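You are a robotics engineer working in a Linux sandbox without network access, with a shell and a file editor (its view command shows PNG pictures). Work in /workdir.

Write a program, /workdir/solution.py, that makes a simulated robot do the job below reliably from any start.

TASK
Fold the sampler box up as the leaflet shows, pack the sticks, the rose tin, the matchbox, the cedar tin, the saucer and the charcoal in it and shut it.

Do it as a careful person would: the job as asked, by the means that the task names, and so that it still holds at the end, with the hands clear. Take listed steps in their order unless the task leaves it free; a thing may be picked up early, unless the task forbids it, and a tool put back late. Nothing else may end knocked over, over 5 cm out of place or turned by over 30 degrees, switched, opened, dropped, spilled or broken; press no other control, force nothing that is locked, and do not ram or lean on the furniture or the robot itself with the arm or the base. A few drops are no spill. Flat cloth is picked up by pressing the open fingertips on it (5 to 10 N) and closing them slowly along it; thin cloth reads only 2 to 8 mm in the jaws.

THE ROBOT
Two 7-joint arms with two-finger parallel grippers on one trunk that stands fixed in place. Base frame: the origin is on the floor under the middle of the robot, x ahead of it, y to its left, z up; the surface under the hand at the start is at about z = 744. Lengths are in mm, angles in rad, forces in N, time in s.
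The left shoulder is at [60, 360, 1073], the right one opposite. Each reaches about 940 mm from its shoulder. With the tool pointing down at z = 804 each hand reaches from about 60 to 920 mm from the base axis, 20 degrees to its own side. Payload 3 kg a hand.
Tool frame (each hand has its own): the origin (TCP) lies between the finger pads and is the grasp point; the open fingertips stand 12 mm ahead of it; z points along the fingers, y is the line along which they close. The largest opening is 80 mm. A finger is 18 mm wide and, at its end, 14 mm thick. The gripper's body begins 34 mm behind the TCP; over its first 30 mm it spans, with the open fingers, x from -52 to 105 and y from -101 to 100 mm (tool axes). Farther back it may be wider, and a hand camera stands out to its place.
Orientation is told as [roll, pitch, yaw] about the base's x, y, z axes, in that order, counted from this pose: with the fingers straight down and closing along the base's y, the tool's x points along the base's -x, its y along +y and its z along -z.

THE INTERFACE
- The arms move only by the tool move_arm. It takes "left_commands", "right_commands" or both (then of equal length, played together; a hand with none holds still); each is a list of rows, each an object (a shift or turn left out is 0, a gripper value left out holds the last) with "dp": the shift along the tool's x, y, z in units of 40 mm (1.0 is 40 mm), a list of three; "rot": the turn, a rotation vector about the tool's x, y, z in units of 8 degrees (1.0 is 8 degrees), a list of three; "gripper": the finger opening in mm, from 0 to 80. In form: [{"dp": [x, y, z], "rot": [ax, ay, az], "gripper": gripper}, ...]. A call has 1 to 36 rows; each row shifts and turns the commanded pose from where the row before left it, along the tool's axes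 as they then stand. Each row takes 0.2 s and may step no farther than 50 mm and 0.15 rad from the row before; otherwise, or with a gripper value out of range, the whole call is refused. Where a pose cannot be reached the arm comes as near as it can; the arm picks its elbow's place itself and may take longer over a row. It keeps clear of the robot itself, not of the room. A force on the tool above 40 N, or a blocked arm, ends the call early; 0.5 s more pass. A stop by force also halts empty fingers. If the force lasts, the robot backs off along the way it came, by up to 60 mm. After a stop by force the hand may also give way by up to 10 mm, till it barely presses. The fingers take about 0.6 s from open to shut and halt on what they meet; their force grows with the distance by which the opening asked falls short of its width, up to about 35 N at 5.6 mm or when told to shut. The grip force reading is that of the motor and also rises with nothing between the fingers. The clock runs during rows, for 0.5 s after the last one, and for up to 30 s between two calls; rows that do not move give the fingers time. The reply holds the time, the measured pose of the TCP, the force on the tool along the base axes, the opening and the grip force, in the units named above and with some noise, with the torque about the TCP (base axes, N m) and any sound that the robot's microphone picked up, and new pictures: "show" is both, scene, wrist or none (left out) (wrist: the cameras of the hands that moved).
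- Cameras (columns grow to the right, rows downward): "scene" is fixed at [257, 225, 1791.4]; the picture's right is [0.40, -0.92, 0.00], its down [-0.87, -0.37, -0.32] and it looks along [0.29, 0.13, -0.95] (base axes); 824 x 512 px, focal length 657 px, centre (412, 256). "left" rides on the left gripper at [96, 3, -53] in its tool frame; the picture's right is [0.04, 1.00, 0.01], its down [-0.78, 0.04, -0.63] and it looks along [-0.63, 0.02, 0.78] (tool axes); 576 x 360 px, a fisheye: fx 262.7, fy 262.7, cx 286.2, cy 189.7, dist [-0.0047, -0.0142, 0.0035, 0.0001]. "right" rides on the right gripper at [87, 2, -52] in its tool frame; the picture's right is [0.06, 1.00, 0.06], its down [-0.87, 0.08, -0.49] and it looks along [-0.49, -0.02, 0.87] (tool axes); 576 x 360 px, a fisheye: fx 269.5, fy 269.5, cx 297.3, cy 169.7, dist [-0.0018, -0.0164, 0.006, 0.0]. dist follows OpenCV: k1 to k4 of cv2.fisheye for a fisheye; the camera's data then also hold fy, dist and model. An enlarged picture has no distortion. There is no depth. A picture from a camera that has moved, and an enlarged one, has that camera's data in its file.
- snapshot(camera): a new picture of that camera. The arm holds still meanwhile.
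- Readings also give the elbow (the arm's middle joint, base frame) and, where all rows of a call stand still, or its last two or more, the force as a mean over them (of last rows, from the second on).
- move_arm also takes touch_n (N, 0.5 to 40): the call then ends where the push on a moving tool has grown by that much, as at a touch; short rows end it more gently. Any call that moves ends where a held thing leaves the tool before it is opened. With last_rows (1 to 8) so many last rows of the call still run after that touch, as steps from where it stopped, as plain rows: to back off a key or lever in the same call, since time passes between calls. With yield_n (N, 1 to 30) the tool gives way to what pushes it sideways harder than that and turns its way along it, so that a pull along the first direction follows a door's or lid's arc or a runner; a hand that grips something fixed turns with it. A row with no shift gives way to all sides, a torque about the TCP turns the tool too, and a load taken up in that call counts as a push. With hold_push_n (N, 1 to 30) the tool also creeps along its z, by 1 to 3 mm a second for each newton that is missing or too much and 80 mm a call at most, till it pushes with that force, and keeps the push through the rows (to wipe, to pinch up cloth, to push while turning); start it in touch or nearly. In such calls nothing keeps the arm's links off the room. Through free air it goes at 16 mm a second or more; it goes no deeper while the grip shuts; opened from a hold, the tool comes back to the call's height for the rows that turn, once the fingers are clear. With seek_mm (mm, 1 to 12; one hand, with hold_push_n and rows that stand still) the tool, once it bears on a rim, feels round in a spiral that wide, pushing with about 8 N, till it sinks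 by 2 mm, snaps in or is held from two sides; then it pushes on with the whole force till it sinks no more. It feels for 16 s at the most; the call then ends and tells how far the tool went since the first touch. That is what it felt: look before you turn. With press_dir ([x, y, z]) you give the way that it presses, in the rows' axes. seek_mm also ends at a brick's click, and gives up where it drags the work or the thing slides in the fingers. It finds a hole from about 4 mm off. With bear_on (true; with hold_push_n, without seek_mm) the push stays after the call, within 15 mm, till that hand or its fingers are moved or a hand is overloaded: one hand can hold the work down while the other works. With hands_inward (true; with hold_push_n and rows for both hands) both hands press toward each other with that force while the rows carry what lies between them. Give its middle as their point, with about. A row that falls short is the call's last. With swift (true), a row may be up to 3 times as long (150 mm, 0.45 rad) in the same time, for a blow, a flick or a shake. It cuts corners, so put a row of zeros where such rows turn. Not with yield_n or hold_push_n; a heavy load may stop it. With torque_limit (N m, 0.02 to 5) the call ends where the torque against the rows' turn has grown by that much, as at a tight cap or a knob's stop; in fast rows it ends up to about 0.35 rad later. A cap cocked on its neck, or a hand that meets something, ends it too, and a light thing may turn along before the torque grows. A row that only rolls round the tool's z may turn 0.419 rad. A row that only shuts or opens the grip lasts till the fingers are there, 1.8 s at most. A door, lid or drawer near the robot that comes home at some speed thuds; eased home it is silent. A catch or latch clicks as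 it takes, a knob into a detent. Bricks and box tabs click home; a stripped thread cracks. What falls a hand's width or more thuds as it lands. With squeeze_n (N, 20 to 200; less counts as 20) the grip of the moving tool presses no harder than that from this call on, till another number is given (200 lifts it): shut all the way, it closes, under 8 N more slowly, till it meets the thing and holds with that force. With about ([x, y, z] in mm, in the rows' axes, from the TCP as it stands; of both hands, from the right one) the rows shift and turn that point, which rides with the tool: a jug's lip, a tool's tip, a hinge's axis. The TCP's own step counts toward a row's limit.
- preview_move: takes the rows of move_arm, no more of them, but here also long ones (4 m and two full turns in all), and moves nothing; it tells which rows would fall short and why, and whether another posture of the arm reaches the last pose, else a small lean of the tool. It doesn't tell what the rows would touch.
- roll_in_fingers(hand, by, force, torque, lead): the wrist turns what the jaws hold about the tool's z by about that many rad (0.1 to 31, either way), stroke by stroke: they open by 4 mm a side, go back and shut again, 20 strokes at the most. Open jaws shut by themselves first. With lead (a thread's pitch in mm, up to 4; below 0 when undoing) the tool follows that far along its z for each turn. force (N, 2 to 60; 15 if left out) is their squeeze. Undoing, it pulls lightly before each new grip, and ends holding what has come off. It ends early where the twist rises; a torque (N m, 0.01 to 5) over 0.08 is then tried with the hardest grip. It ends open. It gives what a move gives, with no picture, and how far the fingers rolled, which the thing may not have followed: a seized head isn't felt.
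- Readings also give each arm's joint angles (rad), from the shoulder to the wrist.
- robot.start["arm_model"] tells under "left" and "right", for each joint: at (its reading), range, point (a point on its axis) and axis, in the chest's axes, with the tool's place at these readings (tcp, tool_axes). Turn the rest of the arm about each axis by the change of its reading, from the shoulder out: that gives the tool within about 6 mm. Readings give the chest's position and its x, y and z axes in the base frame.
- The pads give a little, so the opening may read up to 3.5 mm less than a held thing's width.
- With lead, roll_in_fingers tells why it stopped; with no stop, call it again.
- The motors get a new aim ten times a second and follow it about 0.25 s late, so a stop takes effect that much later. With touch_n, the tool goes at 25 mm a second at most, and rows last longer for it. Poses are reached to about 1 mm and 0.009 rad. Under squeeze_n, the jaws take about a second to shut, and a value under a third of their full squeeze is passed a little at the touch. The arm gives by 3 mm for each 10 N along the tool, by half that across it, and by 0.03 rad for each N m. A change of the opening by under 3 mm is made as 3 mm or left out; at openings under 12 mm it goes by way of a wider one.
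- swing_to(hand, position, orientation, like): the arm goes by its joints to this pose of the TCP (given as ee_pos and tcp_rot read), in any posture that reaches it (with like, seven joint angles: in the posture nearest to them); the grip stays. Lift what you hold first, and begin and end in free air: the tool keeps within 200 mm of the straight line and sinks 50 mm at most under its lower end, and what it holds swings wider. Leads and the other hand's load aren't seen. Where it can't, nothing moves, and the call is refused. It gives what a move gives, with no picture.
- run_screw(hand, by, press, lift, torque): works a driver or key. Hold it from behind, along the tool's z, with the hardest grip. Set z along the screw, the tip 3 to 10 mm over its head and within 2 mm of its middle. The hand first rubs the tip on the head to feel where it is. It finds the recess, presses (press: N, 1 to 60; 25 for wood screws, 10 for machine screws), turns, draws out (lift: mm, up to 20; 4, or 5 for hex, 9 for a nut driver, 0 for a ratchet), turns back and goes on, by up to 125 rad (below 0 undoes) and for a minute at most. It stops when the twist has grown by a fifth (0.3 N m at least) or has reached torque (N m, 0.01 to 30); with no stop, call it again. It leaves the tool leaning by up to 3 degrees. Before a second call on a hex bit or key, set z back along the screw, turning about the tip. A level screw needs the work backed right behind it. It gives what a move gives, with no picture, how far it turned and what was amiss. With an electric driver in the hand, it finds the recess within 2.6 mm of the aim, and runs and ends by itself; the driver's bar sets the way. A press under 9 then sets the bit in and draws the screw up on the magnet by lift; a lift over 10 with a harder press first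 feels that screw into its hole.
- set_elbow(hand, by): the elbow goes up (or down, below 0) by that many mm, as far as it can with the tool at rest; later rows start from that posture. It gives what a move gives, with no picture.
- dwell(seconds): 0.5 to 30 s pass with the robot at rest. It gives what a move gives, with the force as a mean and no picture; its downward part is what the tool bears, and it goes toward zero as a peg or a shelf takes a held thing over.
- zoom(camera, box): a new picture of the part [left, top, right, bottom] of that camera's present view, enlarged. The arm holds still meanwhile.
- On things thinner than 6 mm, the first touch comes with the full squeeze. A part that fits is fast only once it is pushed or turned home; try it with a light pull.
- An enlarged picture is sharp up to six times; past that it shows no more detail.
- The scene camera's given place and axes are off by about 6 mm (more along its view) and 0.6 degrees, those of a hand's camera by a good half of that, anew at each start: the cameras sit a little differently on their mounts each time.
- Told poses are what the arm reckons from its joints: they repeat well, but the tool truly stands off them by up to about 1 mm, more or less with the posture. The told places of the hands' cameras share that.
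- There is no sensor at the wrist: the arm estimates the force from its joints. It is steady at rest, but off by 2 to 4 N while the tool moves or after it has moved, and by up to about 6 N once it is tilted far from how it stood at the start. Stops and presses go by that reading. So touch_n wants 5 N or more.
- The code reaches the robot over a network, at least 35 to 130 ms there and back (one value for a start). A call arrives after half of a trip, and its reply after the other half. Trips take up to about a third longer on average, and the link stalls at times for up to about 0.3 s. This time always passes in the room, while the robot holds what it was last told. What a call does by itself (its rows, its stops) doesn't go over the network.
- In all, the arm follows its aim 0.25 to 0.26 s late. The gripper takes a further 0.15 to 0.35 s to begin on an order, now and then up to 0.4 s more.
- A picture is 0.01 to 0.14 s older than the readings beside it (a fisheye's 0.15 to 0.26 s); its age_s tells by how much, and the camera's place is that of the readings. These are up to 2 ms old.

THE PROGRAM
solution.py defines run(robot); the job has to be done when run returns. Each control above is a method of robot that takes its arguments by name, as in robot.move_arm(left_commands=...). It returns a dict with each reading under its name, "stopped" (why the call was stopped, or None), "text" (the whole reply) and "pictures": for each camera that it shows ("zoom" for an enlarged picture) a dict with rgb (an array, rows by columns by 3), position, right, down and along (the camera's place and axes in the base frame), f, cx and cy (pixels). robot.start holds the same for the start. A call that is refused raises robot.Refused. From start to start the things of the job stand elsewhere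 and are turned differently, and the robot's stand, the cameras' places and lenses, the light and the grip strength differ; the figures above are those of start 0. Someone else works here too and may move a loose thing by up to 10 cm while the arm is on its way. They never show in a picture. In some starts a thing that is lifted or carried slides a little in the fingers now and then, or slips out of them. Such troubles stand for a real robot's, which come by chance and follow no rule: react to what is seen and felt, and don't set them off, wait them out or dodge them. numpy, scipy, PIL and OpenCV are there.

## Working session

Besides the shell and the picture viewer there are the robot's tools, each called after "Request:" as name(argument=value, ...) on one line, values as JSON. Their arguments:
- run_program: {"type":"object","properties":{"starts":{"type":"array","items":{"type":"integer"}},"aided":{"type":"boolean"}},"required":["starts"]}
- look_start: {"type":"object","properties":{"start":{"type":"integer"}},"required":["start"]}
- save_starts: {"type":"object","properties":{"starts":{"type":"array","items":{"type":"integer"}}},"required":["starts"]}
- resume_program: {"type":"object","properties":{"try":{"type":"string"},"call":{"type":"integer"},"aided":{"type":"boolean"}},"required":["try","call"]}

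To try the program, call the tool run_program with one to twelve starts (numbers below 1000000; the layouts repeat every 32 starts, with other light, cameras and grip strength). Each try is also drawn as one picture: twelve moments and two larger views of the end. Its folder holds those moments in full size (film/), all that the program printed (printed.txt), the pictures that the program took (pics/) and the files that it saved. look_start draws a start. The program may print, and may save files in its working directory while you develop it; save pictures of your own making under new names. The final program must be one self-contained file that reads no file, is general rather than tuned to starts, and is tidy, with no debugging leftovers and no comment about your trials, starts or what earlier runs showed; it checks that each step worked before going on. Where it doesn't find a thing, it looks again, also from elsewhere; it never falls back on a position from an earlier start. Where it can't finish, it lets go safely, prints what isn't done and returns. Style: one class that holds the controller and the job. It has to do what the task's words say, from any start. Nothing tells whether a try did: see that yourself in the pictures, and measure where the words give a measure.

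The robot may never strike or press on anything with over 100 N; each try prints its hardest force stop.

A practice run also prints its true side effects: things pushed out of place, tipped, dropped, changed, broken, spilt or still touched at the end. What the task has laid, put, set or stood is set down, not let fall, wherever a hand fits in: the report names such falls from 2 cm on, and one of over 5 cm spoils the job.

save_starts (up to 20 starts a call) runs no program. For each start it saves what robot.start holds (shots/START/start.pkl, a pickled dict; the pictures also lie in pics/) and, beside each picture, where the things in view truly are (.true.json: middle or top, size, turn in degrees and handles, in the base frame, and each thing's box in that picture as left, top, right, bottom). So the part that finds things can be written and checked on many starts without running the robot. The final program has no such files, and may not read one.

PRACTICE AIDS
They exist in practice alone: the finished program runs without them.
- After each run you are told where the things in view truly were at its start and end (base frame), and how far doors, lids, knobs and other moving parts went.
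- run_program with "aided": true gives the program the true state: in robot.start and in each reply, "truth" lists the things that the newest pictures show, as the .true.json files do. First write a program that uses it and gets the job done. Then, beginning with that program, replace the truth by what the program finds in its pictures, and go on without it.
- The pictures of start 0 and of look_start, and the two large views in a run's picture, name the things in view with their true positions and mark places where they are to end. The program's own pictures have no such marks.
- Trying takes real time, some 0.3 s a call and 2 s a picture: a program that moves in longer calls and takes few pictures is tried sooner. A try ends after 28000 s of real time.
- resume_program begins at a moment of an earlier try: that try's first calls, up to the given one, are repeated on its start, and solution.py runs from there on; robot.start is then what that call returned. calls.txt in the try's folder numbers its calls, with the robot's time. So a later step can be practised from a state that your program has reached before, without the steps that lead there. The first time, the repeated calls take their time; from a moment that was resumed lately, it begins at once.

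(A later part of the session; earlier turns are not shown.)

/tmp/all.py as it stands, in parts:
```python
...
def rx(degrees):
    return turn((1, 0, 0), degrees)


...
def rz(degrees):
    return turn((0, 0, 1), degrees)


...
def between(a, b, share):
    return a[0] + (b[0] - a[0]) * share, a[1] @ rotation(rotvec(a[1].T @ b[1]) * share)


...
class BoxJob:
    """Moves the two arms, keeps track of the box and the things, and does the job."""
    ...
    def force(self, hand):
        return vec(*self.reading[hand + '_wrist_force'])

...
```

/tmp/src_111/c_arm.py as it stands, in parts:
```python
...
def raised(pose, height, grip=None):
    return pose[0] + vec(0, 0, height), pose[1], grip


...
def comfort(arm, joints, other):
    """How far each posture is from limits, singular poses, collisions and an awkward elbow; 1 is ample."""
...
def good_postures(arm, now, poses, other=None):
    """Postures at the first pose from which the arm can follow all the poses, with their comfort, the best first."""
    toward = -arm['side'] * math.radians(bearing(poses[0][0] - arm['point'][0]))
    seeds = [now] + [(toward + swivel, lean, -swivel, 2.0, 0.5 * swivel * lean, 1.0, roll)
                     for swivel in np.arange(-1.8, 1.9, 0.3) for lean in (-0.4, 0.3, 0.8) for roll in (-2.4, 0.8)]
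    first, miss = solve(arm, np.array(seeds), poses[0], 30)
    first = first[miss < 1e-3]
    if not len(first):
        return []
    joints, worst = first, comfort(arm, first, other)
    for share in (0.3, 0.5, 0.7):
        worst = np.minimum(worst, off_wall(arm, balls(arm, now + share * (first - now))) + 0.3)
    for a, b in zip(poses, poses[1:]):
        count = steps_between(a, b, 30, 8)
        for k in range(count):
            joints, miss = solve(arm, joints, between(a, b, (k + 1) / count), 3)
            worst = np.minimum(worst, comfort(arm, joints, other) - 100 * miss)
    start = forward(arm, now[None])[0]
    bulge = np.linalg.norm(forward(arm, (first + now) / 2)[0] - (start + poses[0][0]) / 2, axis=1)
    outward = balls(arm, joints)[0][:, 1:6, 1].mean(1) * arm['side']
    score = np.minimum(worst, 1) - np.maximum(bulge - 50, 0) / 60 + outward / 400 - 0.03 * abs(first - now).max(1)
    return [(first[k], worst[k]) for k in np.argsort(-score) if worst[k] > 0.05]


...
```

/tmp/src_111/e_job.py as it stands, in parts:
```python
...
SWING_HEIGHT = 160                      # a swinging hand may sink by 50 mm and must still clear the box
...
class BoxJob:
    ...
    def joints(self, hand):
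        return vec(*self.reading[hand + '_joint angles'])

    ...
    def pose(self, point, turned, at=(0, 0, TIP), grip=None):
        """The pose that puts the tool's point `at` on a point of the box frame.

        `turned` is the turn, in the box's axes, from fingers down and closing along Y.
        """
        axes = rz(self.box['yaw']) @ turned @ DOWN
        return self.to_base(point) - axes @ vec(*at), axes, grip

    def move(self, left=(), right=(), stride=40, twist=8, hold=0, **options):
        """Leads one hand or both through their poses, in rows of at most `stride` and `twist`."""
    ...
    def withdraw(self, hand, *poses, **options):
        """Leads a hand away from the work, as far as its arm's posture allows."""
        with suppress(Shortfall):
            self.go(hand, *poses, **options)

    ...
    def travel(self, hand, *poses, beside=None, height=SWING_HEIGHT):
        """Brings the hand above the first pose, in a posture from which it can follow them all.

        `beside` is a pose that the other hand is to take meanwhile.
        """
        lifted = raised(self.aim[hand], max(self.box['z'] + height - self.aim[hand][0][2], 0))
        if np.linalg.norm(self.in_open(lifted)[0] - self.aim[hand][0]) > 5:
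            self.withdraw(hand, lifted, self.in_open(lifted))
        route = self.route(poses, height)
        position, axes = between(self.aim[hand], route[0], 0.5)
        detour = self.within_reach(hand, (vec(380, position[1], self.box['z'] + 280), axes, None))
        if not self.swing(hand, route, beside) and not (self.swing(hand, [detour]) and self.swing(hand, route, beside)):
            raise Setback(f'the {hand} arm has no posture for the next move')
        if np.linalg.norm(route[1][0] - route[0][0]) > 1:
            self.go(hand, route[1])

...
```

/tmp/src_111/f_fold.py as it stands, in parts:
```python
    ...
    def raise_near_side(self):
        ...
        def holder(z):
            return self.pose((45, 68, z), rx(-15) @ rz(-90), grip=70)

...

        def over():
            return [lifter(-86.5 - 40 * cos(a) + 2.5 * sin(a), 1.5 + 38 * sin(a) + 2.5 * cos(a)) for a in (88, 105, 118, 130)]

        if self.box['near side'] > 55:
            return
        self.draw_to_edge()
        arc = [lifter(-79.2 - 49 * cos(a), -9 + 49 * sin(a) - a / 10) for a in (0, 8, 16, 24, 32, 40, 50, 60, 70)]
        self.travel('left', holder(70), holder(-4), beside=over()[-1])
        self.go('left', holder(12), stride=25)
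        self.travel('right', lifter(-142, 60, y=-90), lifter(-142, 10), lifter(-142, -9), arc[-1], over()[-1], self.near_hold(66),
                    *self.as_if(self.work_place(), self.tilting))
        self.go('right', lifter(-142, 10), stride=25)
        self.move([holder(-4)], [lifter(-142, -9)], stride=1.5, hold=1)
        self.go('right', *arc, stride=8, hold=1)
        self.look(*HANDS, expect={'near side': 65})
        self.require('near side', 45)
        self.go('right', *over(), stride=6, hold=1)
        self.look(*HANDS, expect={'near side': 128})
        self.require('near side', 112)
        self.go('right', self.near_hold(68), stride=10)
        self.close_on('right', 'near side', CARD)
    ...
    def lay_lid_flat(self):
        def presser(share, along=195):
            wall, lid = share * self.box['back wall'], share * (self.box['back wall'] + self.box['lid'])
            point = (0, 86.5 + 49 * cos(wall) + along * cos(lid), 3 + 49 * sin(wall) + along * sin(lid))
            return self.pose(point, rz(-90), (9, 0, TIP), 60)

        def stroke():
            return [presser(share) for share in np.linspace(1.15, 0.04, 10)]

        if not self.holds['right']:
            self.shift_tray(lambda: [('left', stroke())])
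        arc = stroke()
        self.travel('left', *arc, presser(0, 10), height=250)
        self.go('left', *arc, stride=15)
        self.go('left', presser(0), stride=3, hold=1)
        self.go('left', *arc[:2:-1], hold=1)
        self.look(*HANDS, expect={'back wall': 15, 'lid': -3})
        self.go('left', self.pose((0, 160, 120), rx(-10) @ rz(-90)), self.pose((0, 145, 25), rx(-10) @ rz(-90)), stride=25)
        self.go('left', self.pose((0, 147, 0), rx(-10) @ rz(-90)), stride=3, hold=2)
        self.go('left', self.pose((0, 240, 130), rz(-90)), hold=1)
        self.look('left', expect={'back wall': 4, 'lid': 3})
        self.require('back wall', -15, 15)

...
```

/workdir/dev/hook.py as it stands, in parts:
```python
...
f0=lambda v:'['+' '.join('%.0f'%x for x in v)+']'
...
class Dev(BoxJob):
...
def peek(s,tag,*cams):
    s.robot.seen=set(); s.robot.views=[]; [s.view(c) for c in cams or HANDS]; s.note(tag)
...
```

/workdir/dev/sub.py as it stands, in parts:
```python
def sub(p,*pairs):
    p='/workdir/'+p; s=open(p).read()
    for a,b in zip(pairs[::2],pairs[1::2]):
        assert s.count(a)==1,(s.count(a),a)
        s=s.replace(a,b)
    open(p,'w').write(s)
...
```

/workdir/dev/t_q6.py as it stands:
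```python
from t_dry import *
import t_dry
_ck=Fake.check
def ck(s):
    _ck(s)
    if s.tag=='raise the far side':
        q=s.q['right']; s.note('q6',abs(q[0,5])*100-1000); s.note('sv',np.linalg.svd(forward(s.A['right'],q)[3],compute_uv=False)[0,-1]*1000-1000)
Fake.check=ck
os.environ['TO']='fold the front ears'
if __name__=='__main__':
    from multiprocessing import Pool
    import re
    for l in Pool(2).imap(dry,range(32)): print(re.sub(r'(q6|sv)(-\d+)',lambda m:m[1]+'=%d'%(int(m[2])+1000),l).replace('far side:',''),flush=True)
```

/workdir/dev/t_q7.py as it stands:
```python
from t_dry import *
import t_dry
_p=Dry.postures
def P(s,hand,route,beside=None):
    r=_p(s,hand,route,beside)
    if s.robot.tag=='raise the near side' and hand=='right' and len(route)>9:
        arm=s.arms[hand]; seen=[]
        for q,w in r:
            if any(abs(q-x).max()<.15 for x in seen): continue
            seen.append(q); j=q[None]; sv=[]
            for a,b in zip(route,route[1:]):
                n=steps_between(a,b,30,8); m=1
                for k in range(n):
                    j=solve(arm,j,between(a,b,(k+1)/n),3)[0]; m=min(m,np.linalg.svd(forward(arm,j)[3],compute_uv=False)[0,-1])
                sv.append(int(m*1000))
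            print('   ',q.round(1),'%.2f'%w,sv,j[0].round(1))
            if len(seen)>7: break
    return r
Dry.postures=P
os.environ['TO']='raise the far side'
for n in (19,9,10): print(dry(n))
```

View /workdir/out/a.png

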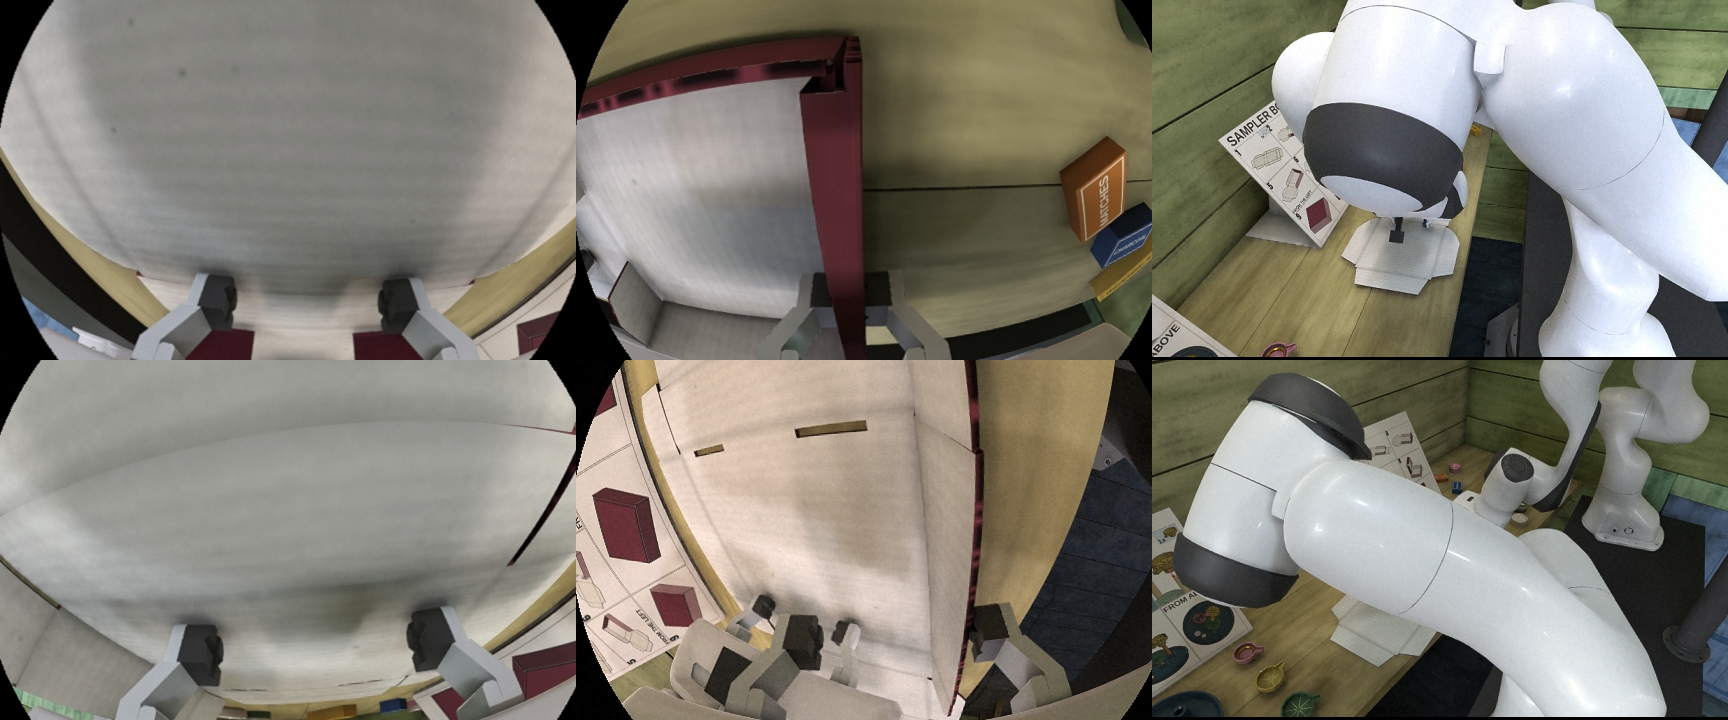

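```bash
cd /workdir; cat > dev/x.py <<'E'

def go(s,hand,*poses,**k):
    if hand=='right' and k.get('stride')==6 and len(poses)==4:
        for p in poses:
            a=s.aim[hand]
            for share in (.33,.67,1):
                BoxJob.go(s,hand,(*between(a,p,share),p[2]),stride=6); s.p('      q',s.reading['right_joint angles'],f0(s.force('left')),f0(s.force('right')))
            s.peek('step','scene','left')
        raise RuntimeError('done')
    return BoxJob.go(s,hand,*poses,**k)
Dev.go=go
E
X=dev/x.py MF=0 dev/build 111_start387 43; sed -n '36,82p' runs/111_start387/log.txt | cut -c1-160 | grep -v withdraw | sed -n '2,4p;14,40p'
```

```text
    m #54 travel l[44 68 149] F[1 -2 0] w0.0 [2.2 -0.8 -1.7 2.5 -1.0 0.6 -0.5] [258 505 1288]
    m #55 raise_near_sid:16 l[45 67 11] F[0 -3 0] w69.9 c183
    m #57 travel r[-114 -90 148] F[-3 1 -2] w0.0 [1.9 -0.3 -0.9 2.8 -1.1 0.6 0.4] [134 -380 1391]
    m #74 review:6 l[4 224 270] F[-1 -0 -1] w79.8 r[-20 -110 270] F[-1 0 -2] w79.8 c261
  L #76 review:7 0.94 mv[33 5 5] NS=52? NWg=3?
    m #77 travel l[6 285 270] F[-1 -2 1] w79.8 [1.3 -0.9 -1.1 2.6 -0.8 1.2 -0.8] [65 603 1291]
    m #78 travel r[-20 -50 270] F[0 1 -1] w79.8 [2.2 -0.6 -1.3 2.3 -0.6 1.1 -0.3] [210 -441 1352]
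    m #79 review:6 l[5 286 270] F[-0 -2 1] w79.8 r[-20 -50 270] F[0 1 -1] w79.8 c253
  L #81 review:7 0.94 mv[-0 0 0]
    m #82 travel l[91 319 148] F[-1 -1 1] w79.8 [1.7 -0.4 -1.8 2.5 -0.7 0.6 0.5] [160 472 1363]
    m #83 travel r[97 -167 149] F[-2 -0 -2] w79.8 [-0.7 0.3 1.1 2.5 -1.4 0.4 -1.5] [210 -394 1361]
    m #84 draw_to_edge:16 l[90 319 15] F[0 -1 3] w0.0 r[97 -167 19] F[-1 2 0] w0.0 c373
    m #85 draw_to_edge:16 l[90 319 1] F[0 -1 1] w0.0 r[97 -167 4] F[-2 1 1] w0.0 c379
    m #86 draw_to_edge:16 l[85 319 1] F[1 0 0] w0.0 r[92 -167 4] F[-0 1 1] w0.0 c380
    m #87 draw_to_edge:18 l[85 319 1] F[-0 -1 1] w0.0 r[92 -167 5] F[-0 1 2] w0.0 c371
    m #88 draw_to_edge:19 l[89 319 111] F[-1 -2 -1] w0.0 r[95 -167 113] F[-1 1 -0] w0.0 c336
  L #90 draw_to_edge:20 0.90 mv[1 -0 0]
    m #92 travel l[45 68 149] F[0 -1 0] w0.0 [2.1 -0.8 -1.7 2.5 -1.0 0.7 -0.5] [255 510 1287]
    m #93 raise_near_sid:16 l[45 68 11] F[-0 -1 0] w69.9 c212
    m #95 travel r[-114 -90 148] F[-1 1 -2] w0.0 [1.8 -0.2 -0.8 2.8 -1.0 0.6 0.4] [123 -364 1393]
    m #96 raise_near_sid:19 r[-115 -20 20] F[-1 -0 -0] w59.4 c130
    m #97 raise_near_sid:20 l[46 68 5] F[-3 2 26] w69.9 r[-114 -20 2] F[-2 -1 -0] w59.4 c134
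    m #98 raise_near_sid:21 l[46 68 5] F[-2 2 26] w69.9 r[-68 -20 40] F[-4 1 1] w60.0 c110
  L #100 raise_near_sid:22 0.91 mv[1 -1 -0] NS=72?
    m #101 raise_near_sid:24 l[46 68 5] F[-1 0 25] w69.9 r[-33 -20 40] F[-5 -0 -0] w60.3 c103
  L #103 raise_near_sid:25 0.97 mv[1 -1 0] NS=132?
    m #104 raise_near_sid:27 l[45 68 5] F[-1 -0 25] w69.9 r[-97 -21 27] F[-1 -0 -1] w59.4 c126
    m #105 raise_near_sid:28 l[45 68 5] F[-1 -0 25] w69.9 r[-97 -20 28] F[-2 0 -0] w2.7 c125
```

Request:
resume_program(try="111_start387", call=43, aided=true)

```text
start 387: the program ran to its end; ended at 118 s after 42 calls; force stops 0; side effects: sampler is still touched; sampler right side is still touched; sampler left side is still touched; picture: runs/113_start387/film.png
truly, at the start (base frame, mm): sampler box middle [411.0, 17.0, 733.0], turned -2.0 degrees; sticks middle [441.0, -325.0, 741.0], turned -124.0 degrees; sampler box inside top [411.0, 19.0, 734.0], turned -2.0 degrees; rose tin middle [621.0, -443.0, 742.0], turned -10.0 degrees; matchbox middle [635.0, -351.0, 739.0], turned 47.0 degrees; cedar tin middle [318.0, -318.0, 742.0], turned 91.0 degrees; saucer middle [295.0, -252.0, 740.0], turned 175.0 degrees; charcoal middle [549.0, -322.0, 741.0], turned -64.0 degrees; box leaflet middle [688.0, -54.0, 864.0], turned -98.0 degrees; sampler box right side middle [522.0, 13.0, 733.0], turned to 0.0 degrees (shut 90.0, open 0.0); sampler box right front ear middle [518.0, -100.0, 733.0], turned to -0.0 degrees (shut 90.0, open 0.0); sampler box front wall middle [407.0, -94.0, 733.0], turned to -0.0 degrees (shut 90.0, open 0.0); sampler box wall top middle [406.0, -122.0, 733.0], turned to -0.0 degrees (shut 90.0, open 0.0); sampler box right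 back ear middle [526.0, 123.0, 733.0], turned to 0.0 degrees (shut 90.0, open 0.0); sampler box inner wall middle [405.0, -150.0, 733.0], turned to -0.0 degrees (shut 90.0, open 0.0); sampler box back wall middle [415.0, 128.0, 733.0], turned to -0.0 degrees (shut 90.0, open 0.0)
truly, at the end (base frame, mm): sampler box middle [395.0, 18.0, 733.0], turned -5.0 degrees; sticks middle [441.0, -325.0, 741.0], turned -124.0 degrees; sampler box inside top [395.0, 19.0, 734.0], turned -5.0 degrees; rose tin middle [621.0, -443.0, 742.0], turned -10.0 degrees; matchbox middle [635.0, -351.0, 739.0], turned 47.0 degrees; cedar tin middle [318.0, -318.0, 742.0], turned 91.0 degrees; saucer middle [295.0, -252.0, 740.0], turned 175.0 degrees; charcoal middle [549.0, -322.0, 741.0], turned -64.0 degrees; sampler box left side middle [326.0, 24.0, 751.0], turned to 133.9 degrees (shut 90.0, open 0.0); sampler box back wall middle [404.0, 129.0, 733.0], turned to 0.0 degrees (shut 90.0, open 0.0); sampler box right back ear middle [515.0, 119.0, 734.0], turned to 1.3 degrees (shut 90.0, open 0.0); sampler box right side middle [506.0, 8.0, 733.0], turned to 0.0 degrees (shut 90.0, open 0.0); sampler box left front ear middle [316.0, -88.0, 751.0], turned to 0.0 degrees (shut 90.0, open 0.0); sampler box front wall middle [385.0, -93.0, 733.0], turned to 0.0 degrees (shut 90.0, open 0.0); sampler box left back ear middle [335.0, 134.0, 751.0], turned to 0.0 degrees (shut 90.0, open 0.0); sampler box wall top middle [383.0, -121.0, 733.0], turned to -0.0 degrees (shut 90.0, open 0.0)
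truly, parts that move: sampler box right side turns from 90 (shut) to 0 (open) degrees: 0 at the start, 0 to 0 on the way, 0 at the end; sampler box right front ear turns from 90 (shut) to 0 (open) degrees: -0 at the start, -0 to -0 on the way, 0 at the end; sampler box front wall turns from 90 (shut) to 0 (open) degrees: -0 at the start, -0 to -0 on the way, 0 at the end; sampler box wall top turns from 90 (shut) to 0 (open) degrees: -0 at the start, -0 to -0 on the way, -0 at the end; sampler box right back ear turns from 90 (shut) to 0 (open) degrees: 0 at the start, 0 to 1.8 on the way, 1.3 at the end; sampler box inner wall turns from 90 (shut) to 0 (open) degrees: -0 at the start, -0 to -0 on the way, 0 at the end; sampler box back wall turns from 90 (shut) to 0 (open) degrees: -0 at the start, -0 to 1.9 on the way, 0 at the end; sampler box lid turns from 90 (shut) to 0 (open) degrees: 0 at the start, 0 to 0 on the way, -0 at the end
```

```bash
cd /workdir; grep -A60 "raise_near_sid:22" runs/113_start387/log.txt | grep "      q\|DRIFT" | cut -c1-170
```

```text
      q [1.604, 0.429, -0.635, 2.566, -0.721, 0.096, 0.272] [4 -0 24] [-7 1 -3]
      q [1.588, 0.417, -0.632, 2.564, -0.723, 0.101, 0.255] [4 -1 24] [-7 1 -4]
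      q [1.574, 0.407, -0.63, 2.564, -0.721, 0.11, 0.239] [4 -1 25] [-7 2 -4]
      q [1.56, 0.41, -0.625, 2.559, -0.719, 0.106, 0.229] [4 -1 24] [-5 1 -3]
      q [1.546, 0.414, -0.618, 2.553, -0.716, 0.105, 0.218] [5 -1 24] [-5 0 -3]
      q [1.531, 0.417, -0.611, 2.546, -0.71, 0.103, 0.206] [4 -1 24] [-6 -1 -1]
      q [1.522, 0.422, -0.607, 2.543, -0.709, 0.099, 0.202] [4 -1 24] [-6 1 -1]
      q [1.508, 0.429, -0.6, 2.538, -0.705, 0.096, 0.194] [5 -1 23] [-4 0 -1]
      q [1.501, 0.435, -0.597, 2.534, -0.703, 0.093, 0.19] [4 -1 24] [-6 0 -1]
      q [1.492, 0.443, -0.593, 2.527, -0.702, 0.087, 0.185] [4 -1 24] [-5 -1 1]
      q [1.484, 0.45, -0.59, 2.522, -0.702, 0.084, 0.182] [4 -1 24] [-6 -2 1]
      q [1.48, 0.456, -0.588, 2.52, -0.702, 0.079, 0.18] [4 -1 24] [-6 -0 1]
```

```bash
cd /workdir; dev/py <<'E'
from sub import *
sub('src/c_arm.py','''    joints, worst = first, comfort(arm, first, other)
''','''    joints, worst, wrist_bends = first, comfort(arm, first, other), [first[:, 5]]
''','''            worst = np.minimum(worst, comfort(arm, joints, other) - 100 * miss)
''','''            worst = np.minimum(worst, comfort(arm, joints, other) - 100 * miss)
        wrist_bends.append(joints[:, 5])
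''','''    score = np.minimum(worst, 1) - np.maximum(bulge - 50, 0) / 60 + outward / 400 - 0.03 * abs(first - now).max(1)
''','''    steady = np.minimum(np.abs(wrist_bends), 0.25).mean(0)      # near no bend at all, the wrist may flip over
    score = np.minimum(worst, 1) + 2 * steady - np.maximum(bulge - 50, 0) / 60 + outward / 400 - 0.03 * abs(first - now).max(1)
''')
sub('src/f_fold.py','''self.pose((0, 145, 25), rx(-10) @ rz(-90)), stride=25)
        self.go('left', self.pose((0, 147, 0), rx(-10) @ rz(-90)), stride=3, hold=2)''','''self.pose((0, 145, 25), rx(-10) @ rz(-90)), stride=25)
        self.go('left', self.pose((0, 147, 0), rx(-10) @ rz(-90)), stride=1.5, hold=2)''',
'''        self.go('left', presser(0), stride=3, hold=1)''','''        self.go('left', presser(0), stride=1.5, hold=1)''',
'''holder(70), holder(-4), beside''','''holder(70), holder(-3), beside''','''self.move([holder(-4)]''','''self.move([holder(-3)]''')
sub('src/e_job.py','''        lifted = raised(self.aim[hand], max(self.box['z'] + height - self.aim[hand][0][2], 0))
''','''        rise = max(self.box['z'] + height - self.aim[hand][0][2], 0)
        lifted = raised(self.aim[hand], rise)
        if rise > SWING_HEIGHT:
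            self.withdraw(hand, raised(self.aim[hand], rise / 2))
''')
E
cd dev; sed -i "s/if s.tag=='raise the far side':/if s.tag=='raise the far side' or s.tag=='raise the near side' and s.w['right']==60:/" t_q6.py; OMP_NUM_THREADS=1 python3 t_q6.py | sed 's/near side://g' | cut -c1-110
```

```text
0 118s ro,sa,95 q6=88 sv=110  q6=72  sv=149
1 94s ch,95 q6=63 sv=190  q6=51  sv=155
2 94s ce,95 q6=80 sv=185  q6=65  sv=144  elbow-1
3 70s 95 platr-6 q6=52 sv=137  jumpr-2  q6=27  sv=25
4 117s sa,ch,95 q6=72 sv=172  q6=67  sv=176
5 93s ce,95 q6=73 sv=189  q6=63  sv=146
6 70s 95 SINKr-36 q6=79 sv=170  q6=68  sv=102
7 140s st,sa,ch,95 q6=73 sv=166  q6=54  sv=169  elbow-1
8 114s ro,ce,95 q6=57 sv=163  q6=58  sv=115
9 94s ma,95 q6=37 sv=119  q6=29  sv=57
10 55s 95 q6=31 sv=111  q6=24  sv=80
11 118s st,ce,95 q6=31 sv=120  q6=20  sv=94
12 94s ro,95 clear-2 q6=90 sv=193  q6=79  sv=144
13 71s 95 q6=73 sv=178  q6=62  sv=107
14 95s ch,95 q6=65 sv=193  q6=44  sv=135  elbow-1
15 113s sa,ch,95 q6=26 sv=105  q6=24  sv=88
16 94s ch,75 q6=57 sv=166  q6=46  sv=95
17 96s st,95 q6=91 sv=187  q6=69  sv=153  elbow-1
18 94s ma,95 q6=40 sv=134  q6=30  sv=87
19 97s ma,95 q6=13 sv=76  q6=7  sv=56
20 117s ma,ce,95 ear space:elbow-1 q6=40 sv=134  q6=32  sv=92
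21 71s 95 q6=79 sv=191  q6=57  sv=110  elbow-1
22 96s Lch,95 :wall-10 ear space:SINKl-19 SINKl-22 q6=56 sv=135  q6=43  sv=158
23 96s ma,95 q6=93 sv=185  q6=55  sv=126  elbow-2
24 117s ma,sa,95 ear space:elbow-1 leafr-5 q6=57 sv=163  q6=59  sv=117
25 70s 95 q6=84 sv=175  q6=73  sv=110
26 114s ce,ch,95 q6=28 sv=108  q6=23  sv=90
27 93s ro,95 q6=53 sv=160  q6=42  sv=64
28 95s sa,95 q6=71 sv=186  q6=73  sv=154
29 95s ma,95 q6=94 sv=185  q6=81  sv=158
30 70s 95 q6=85 sv=183  q6=59  sv=86  elbow-1
31 70s 95 q6=83 sv=199  q6=76  sv=161
```

```bash
cd /workdir/dev; sed -i 's/for n in (19,9,10)/for n in (3,6)/' t_q7.py; OMP_NUM_THREADS=1 python3 t_q7.py
```

```text
    [ 0.4 -0.2  0.6  2.9 -0.6  0.3  0.1] 0.41 [66, 51, 106, 158, 141, 144, 149, 147, 136, 134] [ 0.3  0.5  0.7  2.5 -1.4  0.5  0.7]
    [ 0.9 -0.2  0.   2.9 -0.8  0.4  0.2] 0.48 [104, 84, 96, 116, 114, 114, 116, 123, 114, 107] [ 0.9  0.4  0.1  2.5 -1.1  0.3  0.6]
    [ 0.8 -0.2  0.2  2.9 -0.8  0.4  0.2] 0.46 [92, 79, 99, 128, 121, 122, 125, 130, 122, 114] [ 0.7  0.4  0.3  2.5 -1.2  0.3  0.6]
    [ 0.6 -0.2  0.4  2.9 -0.7  0.4  0.1] 0.44 [78, 65, 103, 143, 131, 133, 137, 139, 130, 123] [ 0.5  0.4  0.5  2.5 -1.3  0.4  0.7]
    [ 1.1 -0.2 -0.1  2.9 -0.9  0.4  0.3] 0.50 [115, 86, 92, 105, 106, 108, 109, 117, 106, 101] [ 1.   0.4 -0.   2.5 -1.   0.2  0.5]
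    [ 1.2 -0.2 -0.3  2.9 -0.9  0.5  0.3] 0.52 [127, 85, 89, 94, 97, 103, 102, 113, 97, 95] [ 1.2  0.4 -0.2  2.5 -0.9  0.2  0.5]
    [ 1.4 -0.2 -0.5  2.8 -1.   0.5  0.3] 0.54 [136, 85, 85, 86, 90, 101, 96, 111, 85, 94] [ 1.3  0.4 -0.3  2.6 -0.8  0.2  0.4]
    [-0.9  0.6  1.8  2.8 -1.3  0.9  0.5] 0.16 [97, 63, 110, 171, 154, 159, 158, 158, 139, 147] [-0.1  0.7  1.   2.5 -1.5  0.8  0.8]
3 49s  near side:platr-6
    [-1.1  0.6  1.7  2.7 -1.4  0.8  0.2] 0.90 [101, 91, 131, 182, 173, 179, 171, 162, 143, 152] [-0.4  0.8  1.1  2.4 -1.6  0.8  0.5]
    [ 1.6 -0.2 -1.   2.7 -1.   0.4  0.1] 0.86 [102, 71, 94, 126, 117, 121, 116, 116, 117, 91] [ 1.1  0.4 -0.3  2.5 -0.7  0.1  0. ]
    [-1.1  0.4  1.8  2.7 -1.3  0.6  0.2] 0.61 [80, 49, 120, 175, 165, 171, 166, 153, 137, 142] [-0.3  0.7  1.   2.4 -1.5  0.7  0.5]
    [ 1.  -0.1 -0.3  2.8 -0.9  0.3 -0.1] 0.80 [121, 74, 77, 80, 86, 103, 88, 91, 68, 73] [ 0.9  0.4 -0.2  2.5 -0.9  0.2  0.2]
    [ 1.8 -0.3 -1.2  2.7 -1.1  0.5  0.1] 0.22 [79, 41, 101, 153, 133, 137, 137, 134, 126, 117] [ 1.2  0.4 -0.4  2.6 -0.6  0.1 -0.1]
    [ 1.5 -0.1 -0.8  2.7 -1.   0.4  0. ] 0.38 [128, 71, 77, 99, 99, 111, 91, 98, 68, 77] [ 1.   0.4 -0.3  2.5 -0.8  0.1  0.1]
    [ 0.8 -0.1 -0.1  2.8 -0.8  0.3 -0.1] 0.78 [111, 77, 82, 92, 94, 106, 98, 97, 81, 79] [ 0.8  0.4 -0.1  2.5 -1.   0.2  0.2]
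    [ 2.6  0.8 -1.6  2.7  1.1  0.5 -1.5] 0.61 [108, 83, 93, 111, 116, 136, 102, 112, 77, 95] [ 2.   0.8 -0.9  2.5  1.3  0.4 -1.4]
6 48s  near side:SINKr-36
```

```bash
cd /workdir/dev; (OMP_NUM_THREADS=1 timeout 570 python3 t_dry.py $(seq 0 31)) | sed 's/,L*st,[A-Za-z,]*//' | cut -c1-170; cd ..; MF=8 dev/build
```

```text
0 635s ro,sa,95.,55.,145,95,145,120,95/-24,120. near wing:SINKl-2  the flap:jumpl-7  the flap:SINKl-57
1 567s ch,95.......... cedar tin:limr-4
2 574s ce,95...,120,95..,200..  far side:elbow-1
3 602s 95,95/-8,95,145.,95..,200.. near side:platr-6  far side:jumpr-2 ront ears:limr-1 ront wall:SINKr-3
4 613s sa,ch,95..........
5 593s ce,95..........  rose tin:limr-7
6 527s 95,120,95........ near side:SINKr-36
7 616s st,sa,ch,95.......,120..  far side:elbow-1
8 571s ro,ce,95...,75......
9 549s ma,95,120,95.....,145..
10 558s 95,120/-8,95.....,145.. ront ears:limr-5 ront wall:SINKr-23
11 621s st,ce,95..........  rose tin:limr-1
12 568s ro,95.......... near side:clear-2
13 528s 95...,120,95..,200..
14 570s ch,95..........  far side:elbow-1
15 569s sa,ch,95.......,145..
16 573s ch,75.......,120.. back ears:liml-6
17 549s st,95.......,170..  far side:elbow-1
18 552s ma,95,120,95.,170,95,170,120,200.. near wing:SINKl-8
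19 553s ma,95,145,95........
20 569s ma,ce,95.......,120.. ear space:elbow-1 near wing:selfl-2
21 548s 95..........  far side:elbow-1
22 630s Lch,95...,145,95,145,120,170.. :wall-10 ear space:SINKl-19 near side:SINKl-22 near wing:clear-8 near wing:SINKl-210  the flap:liml-10
23 576s ma,95.......,200..  far side:elbow-2
24 590s ma,sa,95.......,120.. ear space:elbow-1 near side:leafr-5
25 529s 95,120,95.,170,95,145,120,200.. ront ears:elbow-1
26 591s ce,ch,95,120,95,120,170,95,145,120,200.. he sticks:limr-0
27 548s ro,95,120,95........
28 549s sa,95.......,170.. back ears:clear-12
29 568s ma,95.......... ront ears:elbow-1
30 551s 95.......,145..  far side:elbow-1 ront ears:elbow-1 near wing:selfl-3
31 548s 95.......,120..
```

Request:
run_program(starts=[419,422,426,435,442,431,443,436,418,416,438,434], aided=true)

```text
start 419: the program ran to its end; ended at 946 s after 609 calls; force stops 2, the hardest at 40 N; side effects: none; picture: runs/114_start419/film.png
truly, at the start (base frame, mm): sampler box middle [411.0, 17.0, 733.0], turned -2.0 degrees; sticks middle [441.0, -325.0, 741.0], turned -124.0 degrees; sampler box inside top [411.0, 19.0, 734.0], turned -2.0 degrees; rose tin middle [621.0, -443.0, 742.0], turned -10.0 degrees; matchbox middle [635.0, -351.0, 739.0], turned 47.0 degrees; cedar tin middle [318.0, -318.0, 742.0], turned 91.0 degrees; saucer middle [295.0, -252.0, 740.0], turned 175.0 degrees; charcoal middle [549.0, -322.0, 741.0], turned -64.0 degrees; box leaflet middle [688.0, -54.0, 864.0], turned -98.0 degrees; sampler box right side middle [522.0, 13.0, 733.0], turned to 0.0 degrees (shut 90.0, open 0.0); sampler box right back ear middle [526.0, 123.0, 733.0], turned to 0.0 degrees (shut 90.0, open 0.0); sampler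 box right front ear middle [518.0, -100.0, 733.0], turned to -0.0 degrees (shut 90.0, open 0.0); sampler box right lid wing middle [520.0, 233.0, 733.0], turned to 0.0 degrees (shut 90.0, open 0.0); sampler box back wall middle [415.0, 128.0, 733.0], turned to -0.0 degrees (shut 90.0, open 0.0); sampler box front wall middle [407.0, -94.0, 733.0], turned to -0.0 degrees (shut 90.0, open 0.0); sampler box wall top middle [406.0, -122.0, 733.0], turned to -0.0 degrees (shut 90.0, open 0.0)
truly, at the end (base frame, mm): sampler box inside top [436.0, -64.0, 734.0], turned -9.0 degrees; green leaf bowl middle [426.0, 500.0, 746.0], turned -118.0 degrees; sampler box wall top middle [423.0, -149.0, 782.0], turned to 89.5 degrees (shut 90.0, open 0.0); sampler box front wall middle [423.0, -152.0, 758.0], turned to 89.4 degrees (shut 90.0, open 0.0); sampler box inner wall middle [424.0, -145.0, 758.0], turned to 89.7 degrees (shut 90.0, open 0.0); yellow leaf bowl middle [518.0, 487.0, 746.0], turned -83.0 degrees; sampler box lid flap middle [424.0, -140.0, 755.0], turned to 85.0 degrees (shut 90.0, open 0.0); sampler box left front ear middle [366.0, -140.0, 758.0], turned to 89.6 degrees (shut 90.0, open 0.0); sampler box lid middle [437.0, -59.0, 779.0], turned to 94.7 degrees (shut 90.0, open 0.0); sampler box right side middle [522.0, -79.0, 758.0], turned to 89.6 degrees (shut 90.0, open 0.0); blue pond dish middle [578.0, 650.0, 746.0], turned -98.0 degrees; pink leaf bowl middle [602.0, 475.0, 746.0], turned -133.0 degrees; sampler box left lid wing middle [357.0, -49.0, 760.0], turned to 93.6 degrees (shut 90.0, open 0.0); sampler box left side middle [350.0, -53.0, 758.0], turned to 89.6 degrees (shut 90.0, open 0.0); box leaflet middle [688.0, -54.0, 864.0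], turned -98.0 degrees; sampler box back wall middle [449.0, 21.0, 758.0], turned to 87.6 degrees (shut 90.0, open 0.0)
truly, parts that move: sampler box right side turns from 90 (shut) to 0 (open) degrees: 0 at the start, 0 to 134.7 on the way, 89.6 at the end; sampler box right back ear turns from 90 (shut) to 0 (open) degrees: 0 at the start, -0.6 to 91.2 on the way, 89.5 at the end; sampler box right front ear turns from 90 (shut) to 0 (open) degrees: -0 at the start, -0.5 to 102.9 on the way, 89.6 at the end; sampler box right lid wing turns from 90 (shut) to 0 (open) degrees: 0 at the start, 0 to 172 on the way, 93.7 at the end; sampler box back wall turns from 90 (shut) to 0 (open) degrees: -0 at the start, -2.4 to 90.5 on the way, 87.6 at the end; sampler box front wall turns from 90 (shut) to 0 (open) degrees: -0 at the start, -0.1 to 91.1 on the way, 89.4 at the end; sampler box wall top turns from 90 (shut) to 0 (open) degrees: -0 at the start, -0.1 to 98.8 on the way, 89.5 at the end; sampler box lid turns from 90 (shut) to 0 (open) degrees: 0 at the start, 0 to 94.7 on the way, 94.7 at the end
fold the front ears stopped in row 4 (right hand): the force on the tool passed its limit at 40 N (the readings are from after the stop); the commanded pose is now the measured one
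fold the flap stopped in row 3 (right hand): the force on the tool passed its limit at 40 N (the readings are from after the stop); the commanded pose is now the measured one
fold the flap the right elbow would meet the wall
pack the saucer the saucer is not between the fingers

start 422: the program ran to its end; ended at 780 s after 500 calls; force stops 0; side effects: none; picture: runs/114_start422/film.png
truly, at the start (base frame, mm): sampler box middle [524.0, -10.0, 745.0], turned 2.0 degrees; sticks middle [482.0, -478.0, 753.0], turned -178.0 degrees; sampler box inside top [524.0, -8.0, 746.0], turned 2.0 degrees; rose tin middle [663.0, -419.0, 754.0], turned 162.0 degrees; matchbox middle [527.0, -397.0, 751.0], turned -48.0 degrees; cedar tin middle [364.0, -544.0, 754.0], turned 70.0 degrees; saucer middle [662.0, -510.0, 751.0], turned -17.0 degrees; charcoal middle [462.0, -356.0, 753.0], turned -76.0 degrees; sampler box left side middle [413.0, -14.0, 745.0], turned to 0.0 degrees (shut 90.0, open 0.0); sampler box front wall middle [529.0, -121.0, 745.0], turned to -0.0 degrees (shut 90.0, open 0.0); sampler box left front ear middle [418.0, -126.0, 745.0], turned to -0.0 degrees (shut 90.0, open 0.0); sampler box wall top middle [530.0, -149.0, 745.0], turned to -0.0 degrees (shut 90.0, open 0.0); sampler box inner wall middle [531.0, -176.0, 745.0], turned to -0.0 degrees (shut 90.0, open 0.0); sampler box back wall middle [520.0, 101.0, 745.0], turned to -0.0 degrees (shut 90.0, open 0.0); sampler box right side middle [635.0, -6.0, 745.0], turned to 0.0 degrees (shut 90.0, open 0.0); sampler box left back ear middle [409.0, 97.0, 745.0], turned to 0.0 degrees (shut 90.0, open 0.0)
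truly, at the end (base frame, mm): sampler box inside top [448.0, -113.0, 746.0], turned -8.0 degrees; sampler box wall top middle [436.0, -197.0, 794.0], turned to 88.0 degrees (shut 90.0, open 0.0); sampler box front wall middle [436.0, -201.0, 769.0], turned to 89.4 degrees (shut 90.0, open 0.0); sampler box inner wall middle [437.0, -194.0, 770.0], turned to 91.2 degrees (shut 90.0, open 0.0); sampler box lid flap middle [437.0, -189.0, 767.0], turned to 85.0 degrees (shut 90.0, open 0.0); sampler box left front ear middle [379.0, -189.0, 769.0], turned to 89.6 degrees (shut 90.0, open 0.0); sampler box lid middle [449.0, -108.0, 790.0], turned to 94.7 degrees (shut 90.0, open 0.0); sampler box right side middle [534.0, -127.0, 769.0], turned to 89.6 degrees (shut 90.0, open 0.0); green leaf bowl middle [523.0, 410.0, 758.0], turned -118.0 degrees; sampler box left lid wing middle [369.0, -99.0, 771.0], turned to 93.7 degrees (shut 90.0, open 0.0); sampler box left side middle [362.0, -102.0, 769.0], turned to 89.6 degrees (shut 90.0, open 0.0); sampler box back wall middle [460.0, -28.0, 769.0], turned to 87.6 degrees (shut 90.0, open 0.0); sampler box left back ear middle [401.0, -24.0, 769.0], turned to 89.6 degrees (shut 90.0, open 0.0); yellow leaf bowl middle [615.0, 397.0, 758.0], turned -83.0 degrees; blue pond dish middle [674.0, 560.0, 758.0], turned -98.0 degrees; medium brass stem middle [663.0, 729.0, 784.0], turned 82.0 degrees
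truly, parts that move: sampler box left side turns from 90 (shut) to 0 (open) degrees: 0 at the start, 0 to 132.8 on the way, 89.6 at the end; sampler box front wall turns from 90 (shut) to 0 (open) degrees: -0 at the start, -0.1 to 90.8 on the way, 89.4 at the end; sampler box left front ear turns from 90 (shut) to 0 (open) degrees: -0 at the start, -0 to 108.8 on the way, 89.6 at the end; sampler box wall top turns from 90 (shut) to 0 (open) degrees: -0 at the start, -0 to 98.8 on the way, 88 at the end; sampler box inner wall turns from 90 (shut) to 0 (open) degrees: -0 at the start, -0 to 108.7 on the way, 91.2 at the end; sampler box back wall turns from 90 (shut) to 0 (open) degrees: -0 at the start, -2.5 to 90.5 on the way, 87.6 at the end; sampler box right side turns from 90 (shut) to 0 (open) degrees: 0 at the start, 0 to 134.5 on the way, 89.6 at the end; sampler box left back ear turns from 90 (shut) to 0 (open) degrees: 0 at the start, 0 to 90.1 on the way, 89.6 at the end
pack the matchbox the matchbox is not between the fingers

start 426: the program ran to its end; ended at 889 s after 570 calls; force stops 0; side effects: none; picture: runs/114_start426/film.png
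truly, at the start (base frame, mm): sampler box middle [425.0, -36.0, 748.0], turned -13.0 degrees; sticks middle [447.0, -447.0, 757.0], turned 104.0 degrees; sampler box inside top [425.0, -34.0, 750.0], turned -13.0 degrees; rose tin middle [657.0, -383.0, 758.0], turned 39.0 degrees; matchbox middle [346.0, -336.0, 755.0], turned -49.0 degrees; cedar tin middle [628.0, -469.0, 758.0], turned -142.0 degrees; saucer middle [306.0, -425.0, 755.0], turned 62.0 degrees; charcoal middle [548.0, -386.0, 757.0], turned 23.0 degrees; sampler box front wall middle [400.0, -144.0, 748.0], turned to -0.0 degrees (shut 90.0, open 0.0); sampler box left side middle [316.0, -11.0, 748.0], turned to -0.0 degrees (shut 90.0, open 0.0); sampler box wall top middle [394.0, -172.0, 748.0], turned to -0.0 degrees (shut 90.0, open 0.0); sampler box right side middle [533.0, -61.0, 748.0], turned to 0.0 degrees (shut 90.0, open 0.0); sampler box back wall middle [450.0, 72.0, 748.0], turned to -0.0 degrees (shut 90.0, open 0.0); sampler box left front ear middle [291.0, -121.0, 748.0], turned to -0.0 degrees (shut 90.0, open 0.0); sampler box inner wall middle [387.0, -198.0, 748.0], turned to 0.0 degrees (shut 90.0, open 0.0); sampler box right front ear middle [508.0, -170.0, 748.0], turned to -0.0 degrees (shut 90.0, open 0.0)
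truly, at the end (base frame, mm): sampler box middle [471.0, -107.0, 748.0], turned -10.0 degrees; sampler box inside top [472.0, -105.0, 750.0], turned -10.0 degrees; sampler box wall top middle [457.0, -189.0, 798.0], turned to 89.9 degrees (shut 90.0, open 0.0); sampler box front wall middle [456.0, -192.0, 773.0], turned to 89.4 degrees (shut 90.0, open 0.0); sampler box inner wall middle [457.0, -185.0, 773.0], turned to 89.3 degrees (shut 90.0, open 0.0); sampler box lid flap middle [458.0, -181.0, 771.0], turned to 85.0 degrees (shut 90.0, open 0.0); sampler box left front ear middle [400.0, -179.0, 773.0], turned to 89.6 degrees (shut 90.0, open 0.0); sampler box lid middle [473.0, -100.0, 794.0], turned to 94.7 degrees (shut 90.0, open 0.0); yellow leaf bowl middle [565.0, 449.0, 762.0], turned -85.0 degrees; sampler box left lid wing middle [393.0, -88.0, 775.0], turned to 93.8 degrees (shut 90.0, open 0.0); sampler box right side middle [557.0, -122.0, 773.0], turned to 89.6 degrees (shut 90.0, open 0.0); sampler box left side middle [386.0, -91.0, 773.0], turned to 89.6 degrees (shut 90.0, open 0.0); blue pond dish middle [629.0, 611.0, 761.0], turned -100.0 degrees; sampler box back wall middle [487.0, -20.0, 773.0], turned to 87.6 degrees (shut 90.0, open 0.0); sampler box left back ear middle [428.0, -14.0, 773.0], turned to 89.5 degrees (shut 90.0, open 0.0); pink leaf bowl middle [650.0, 435.0, 762.0], turned -135.0 degrees
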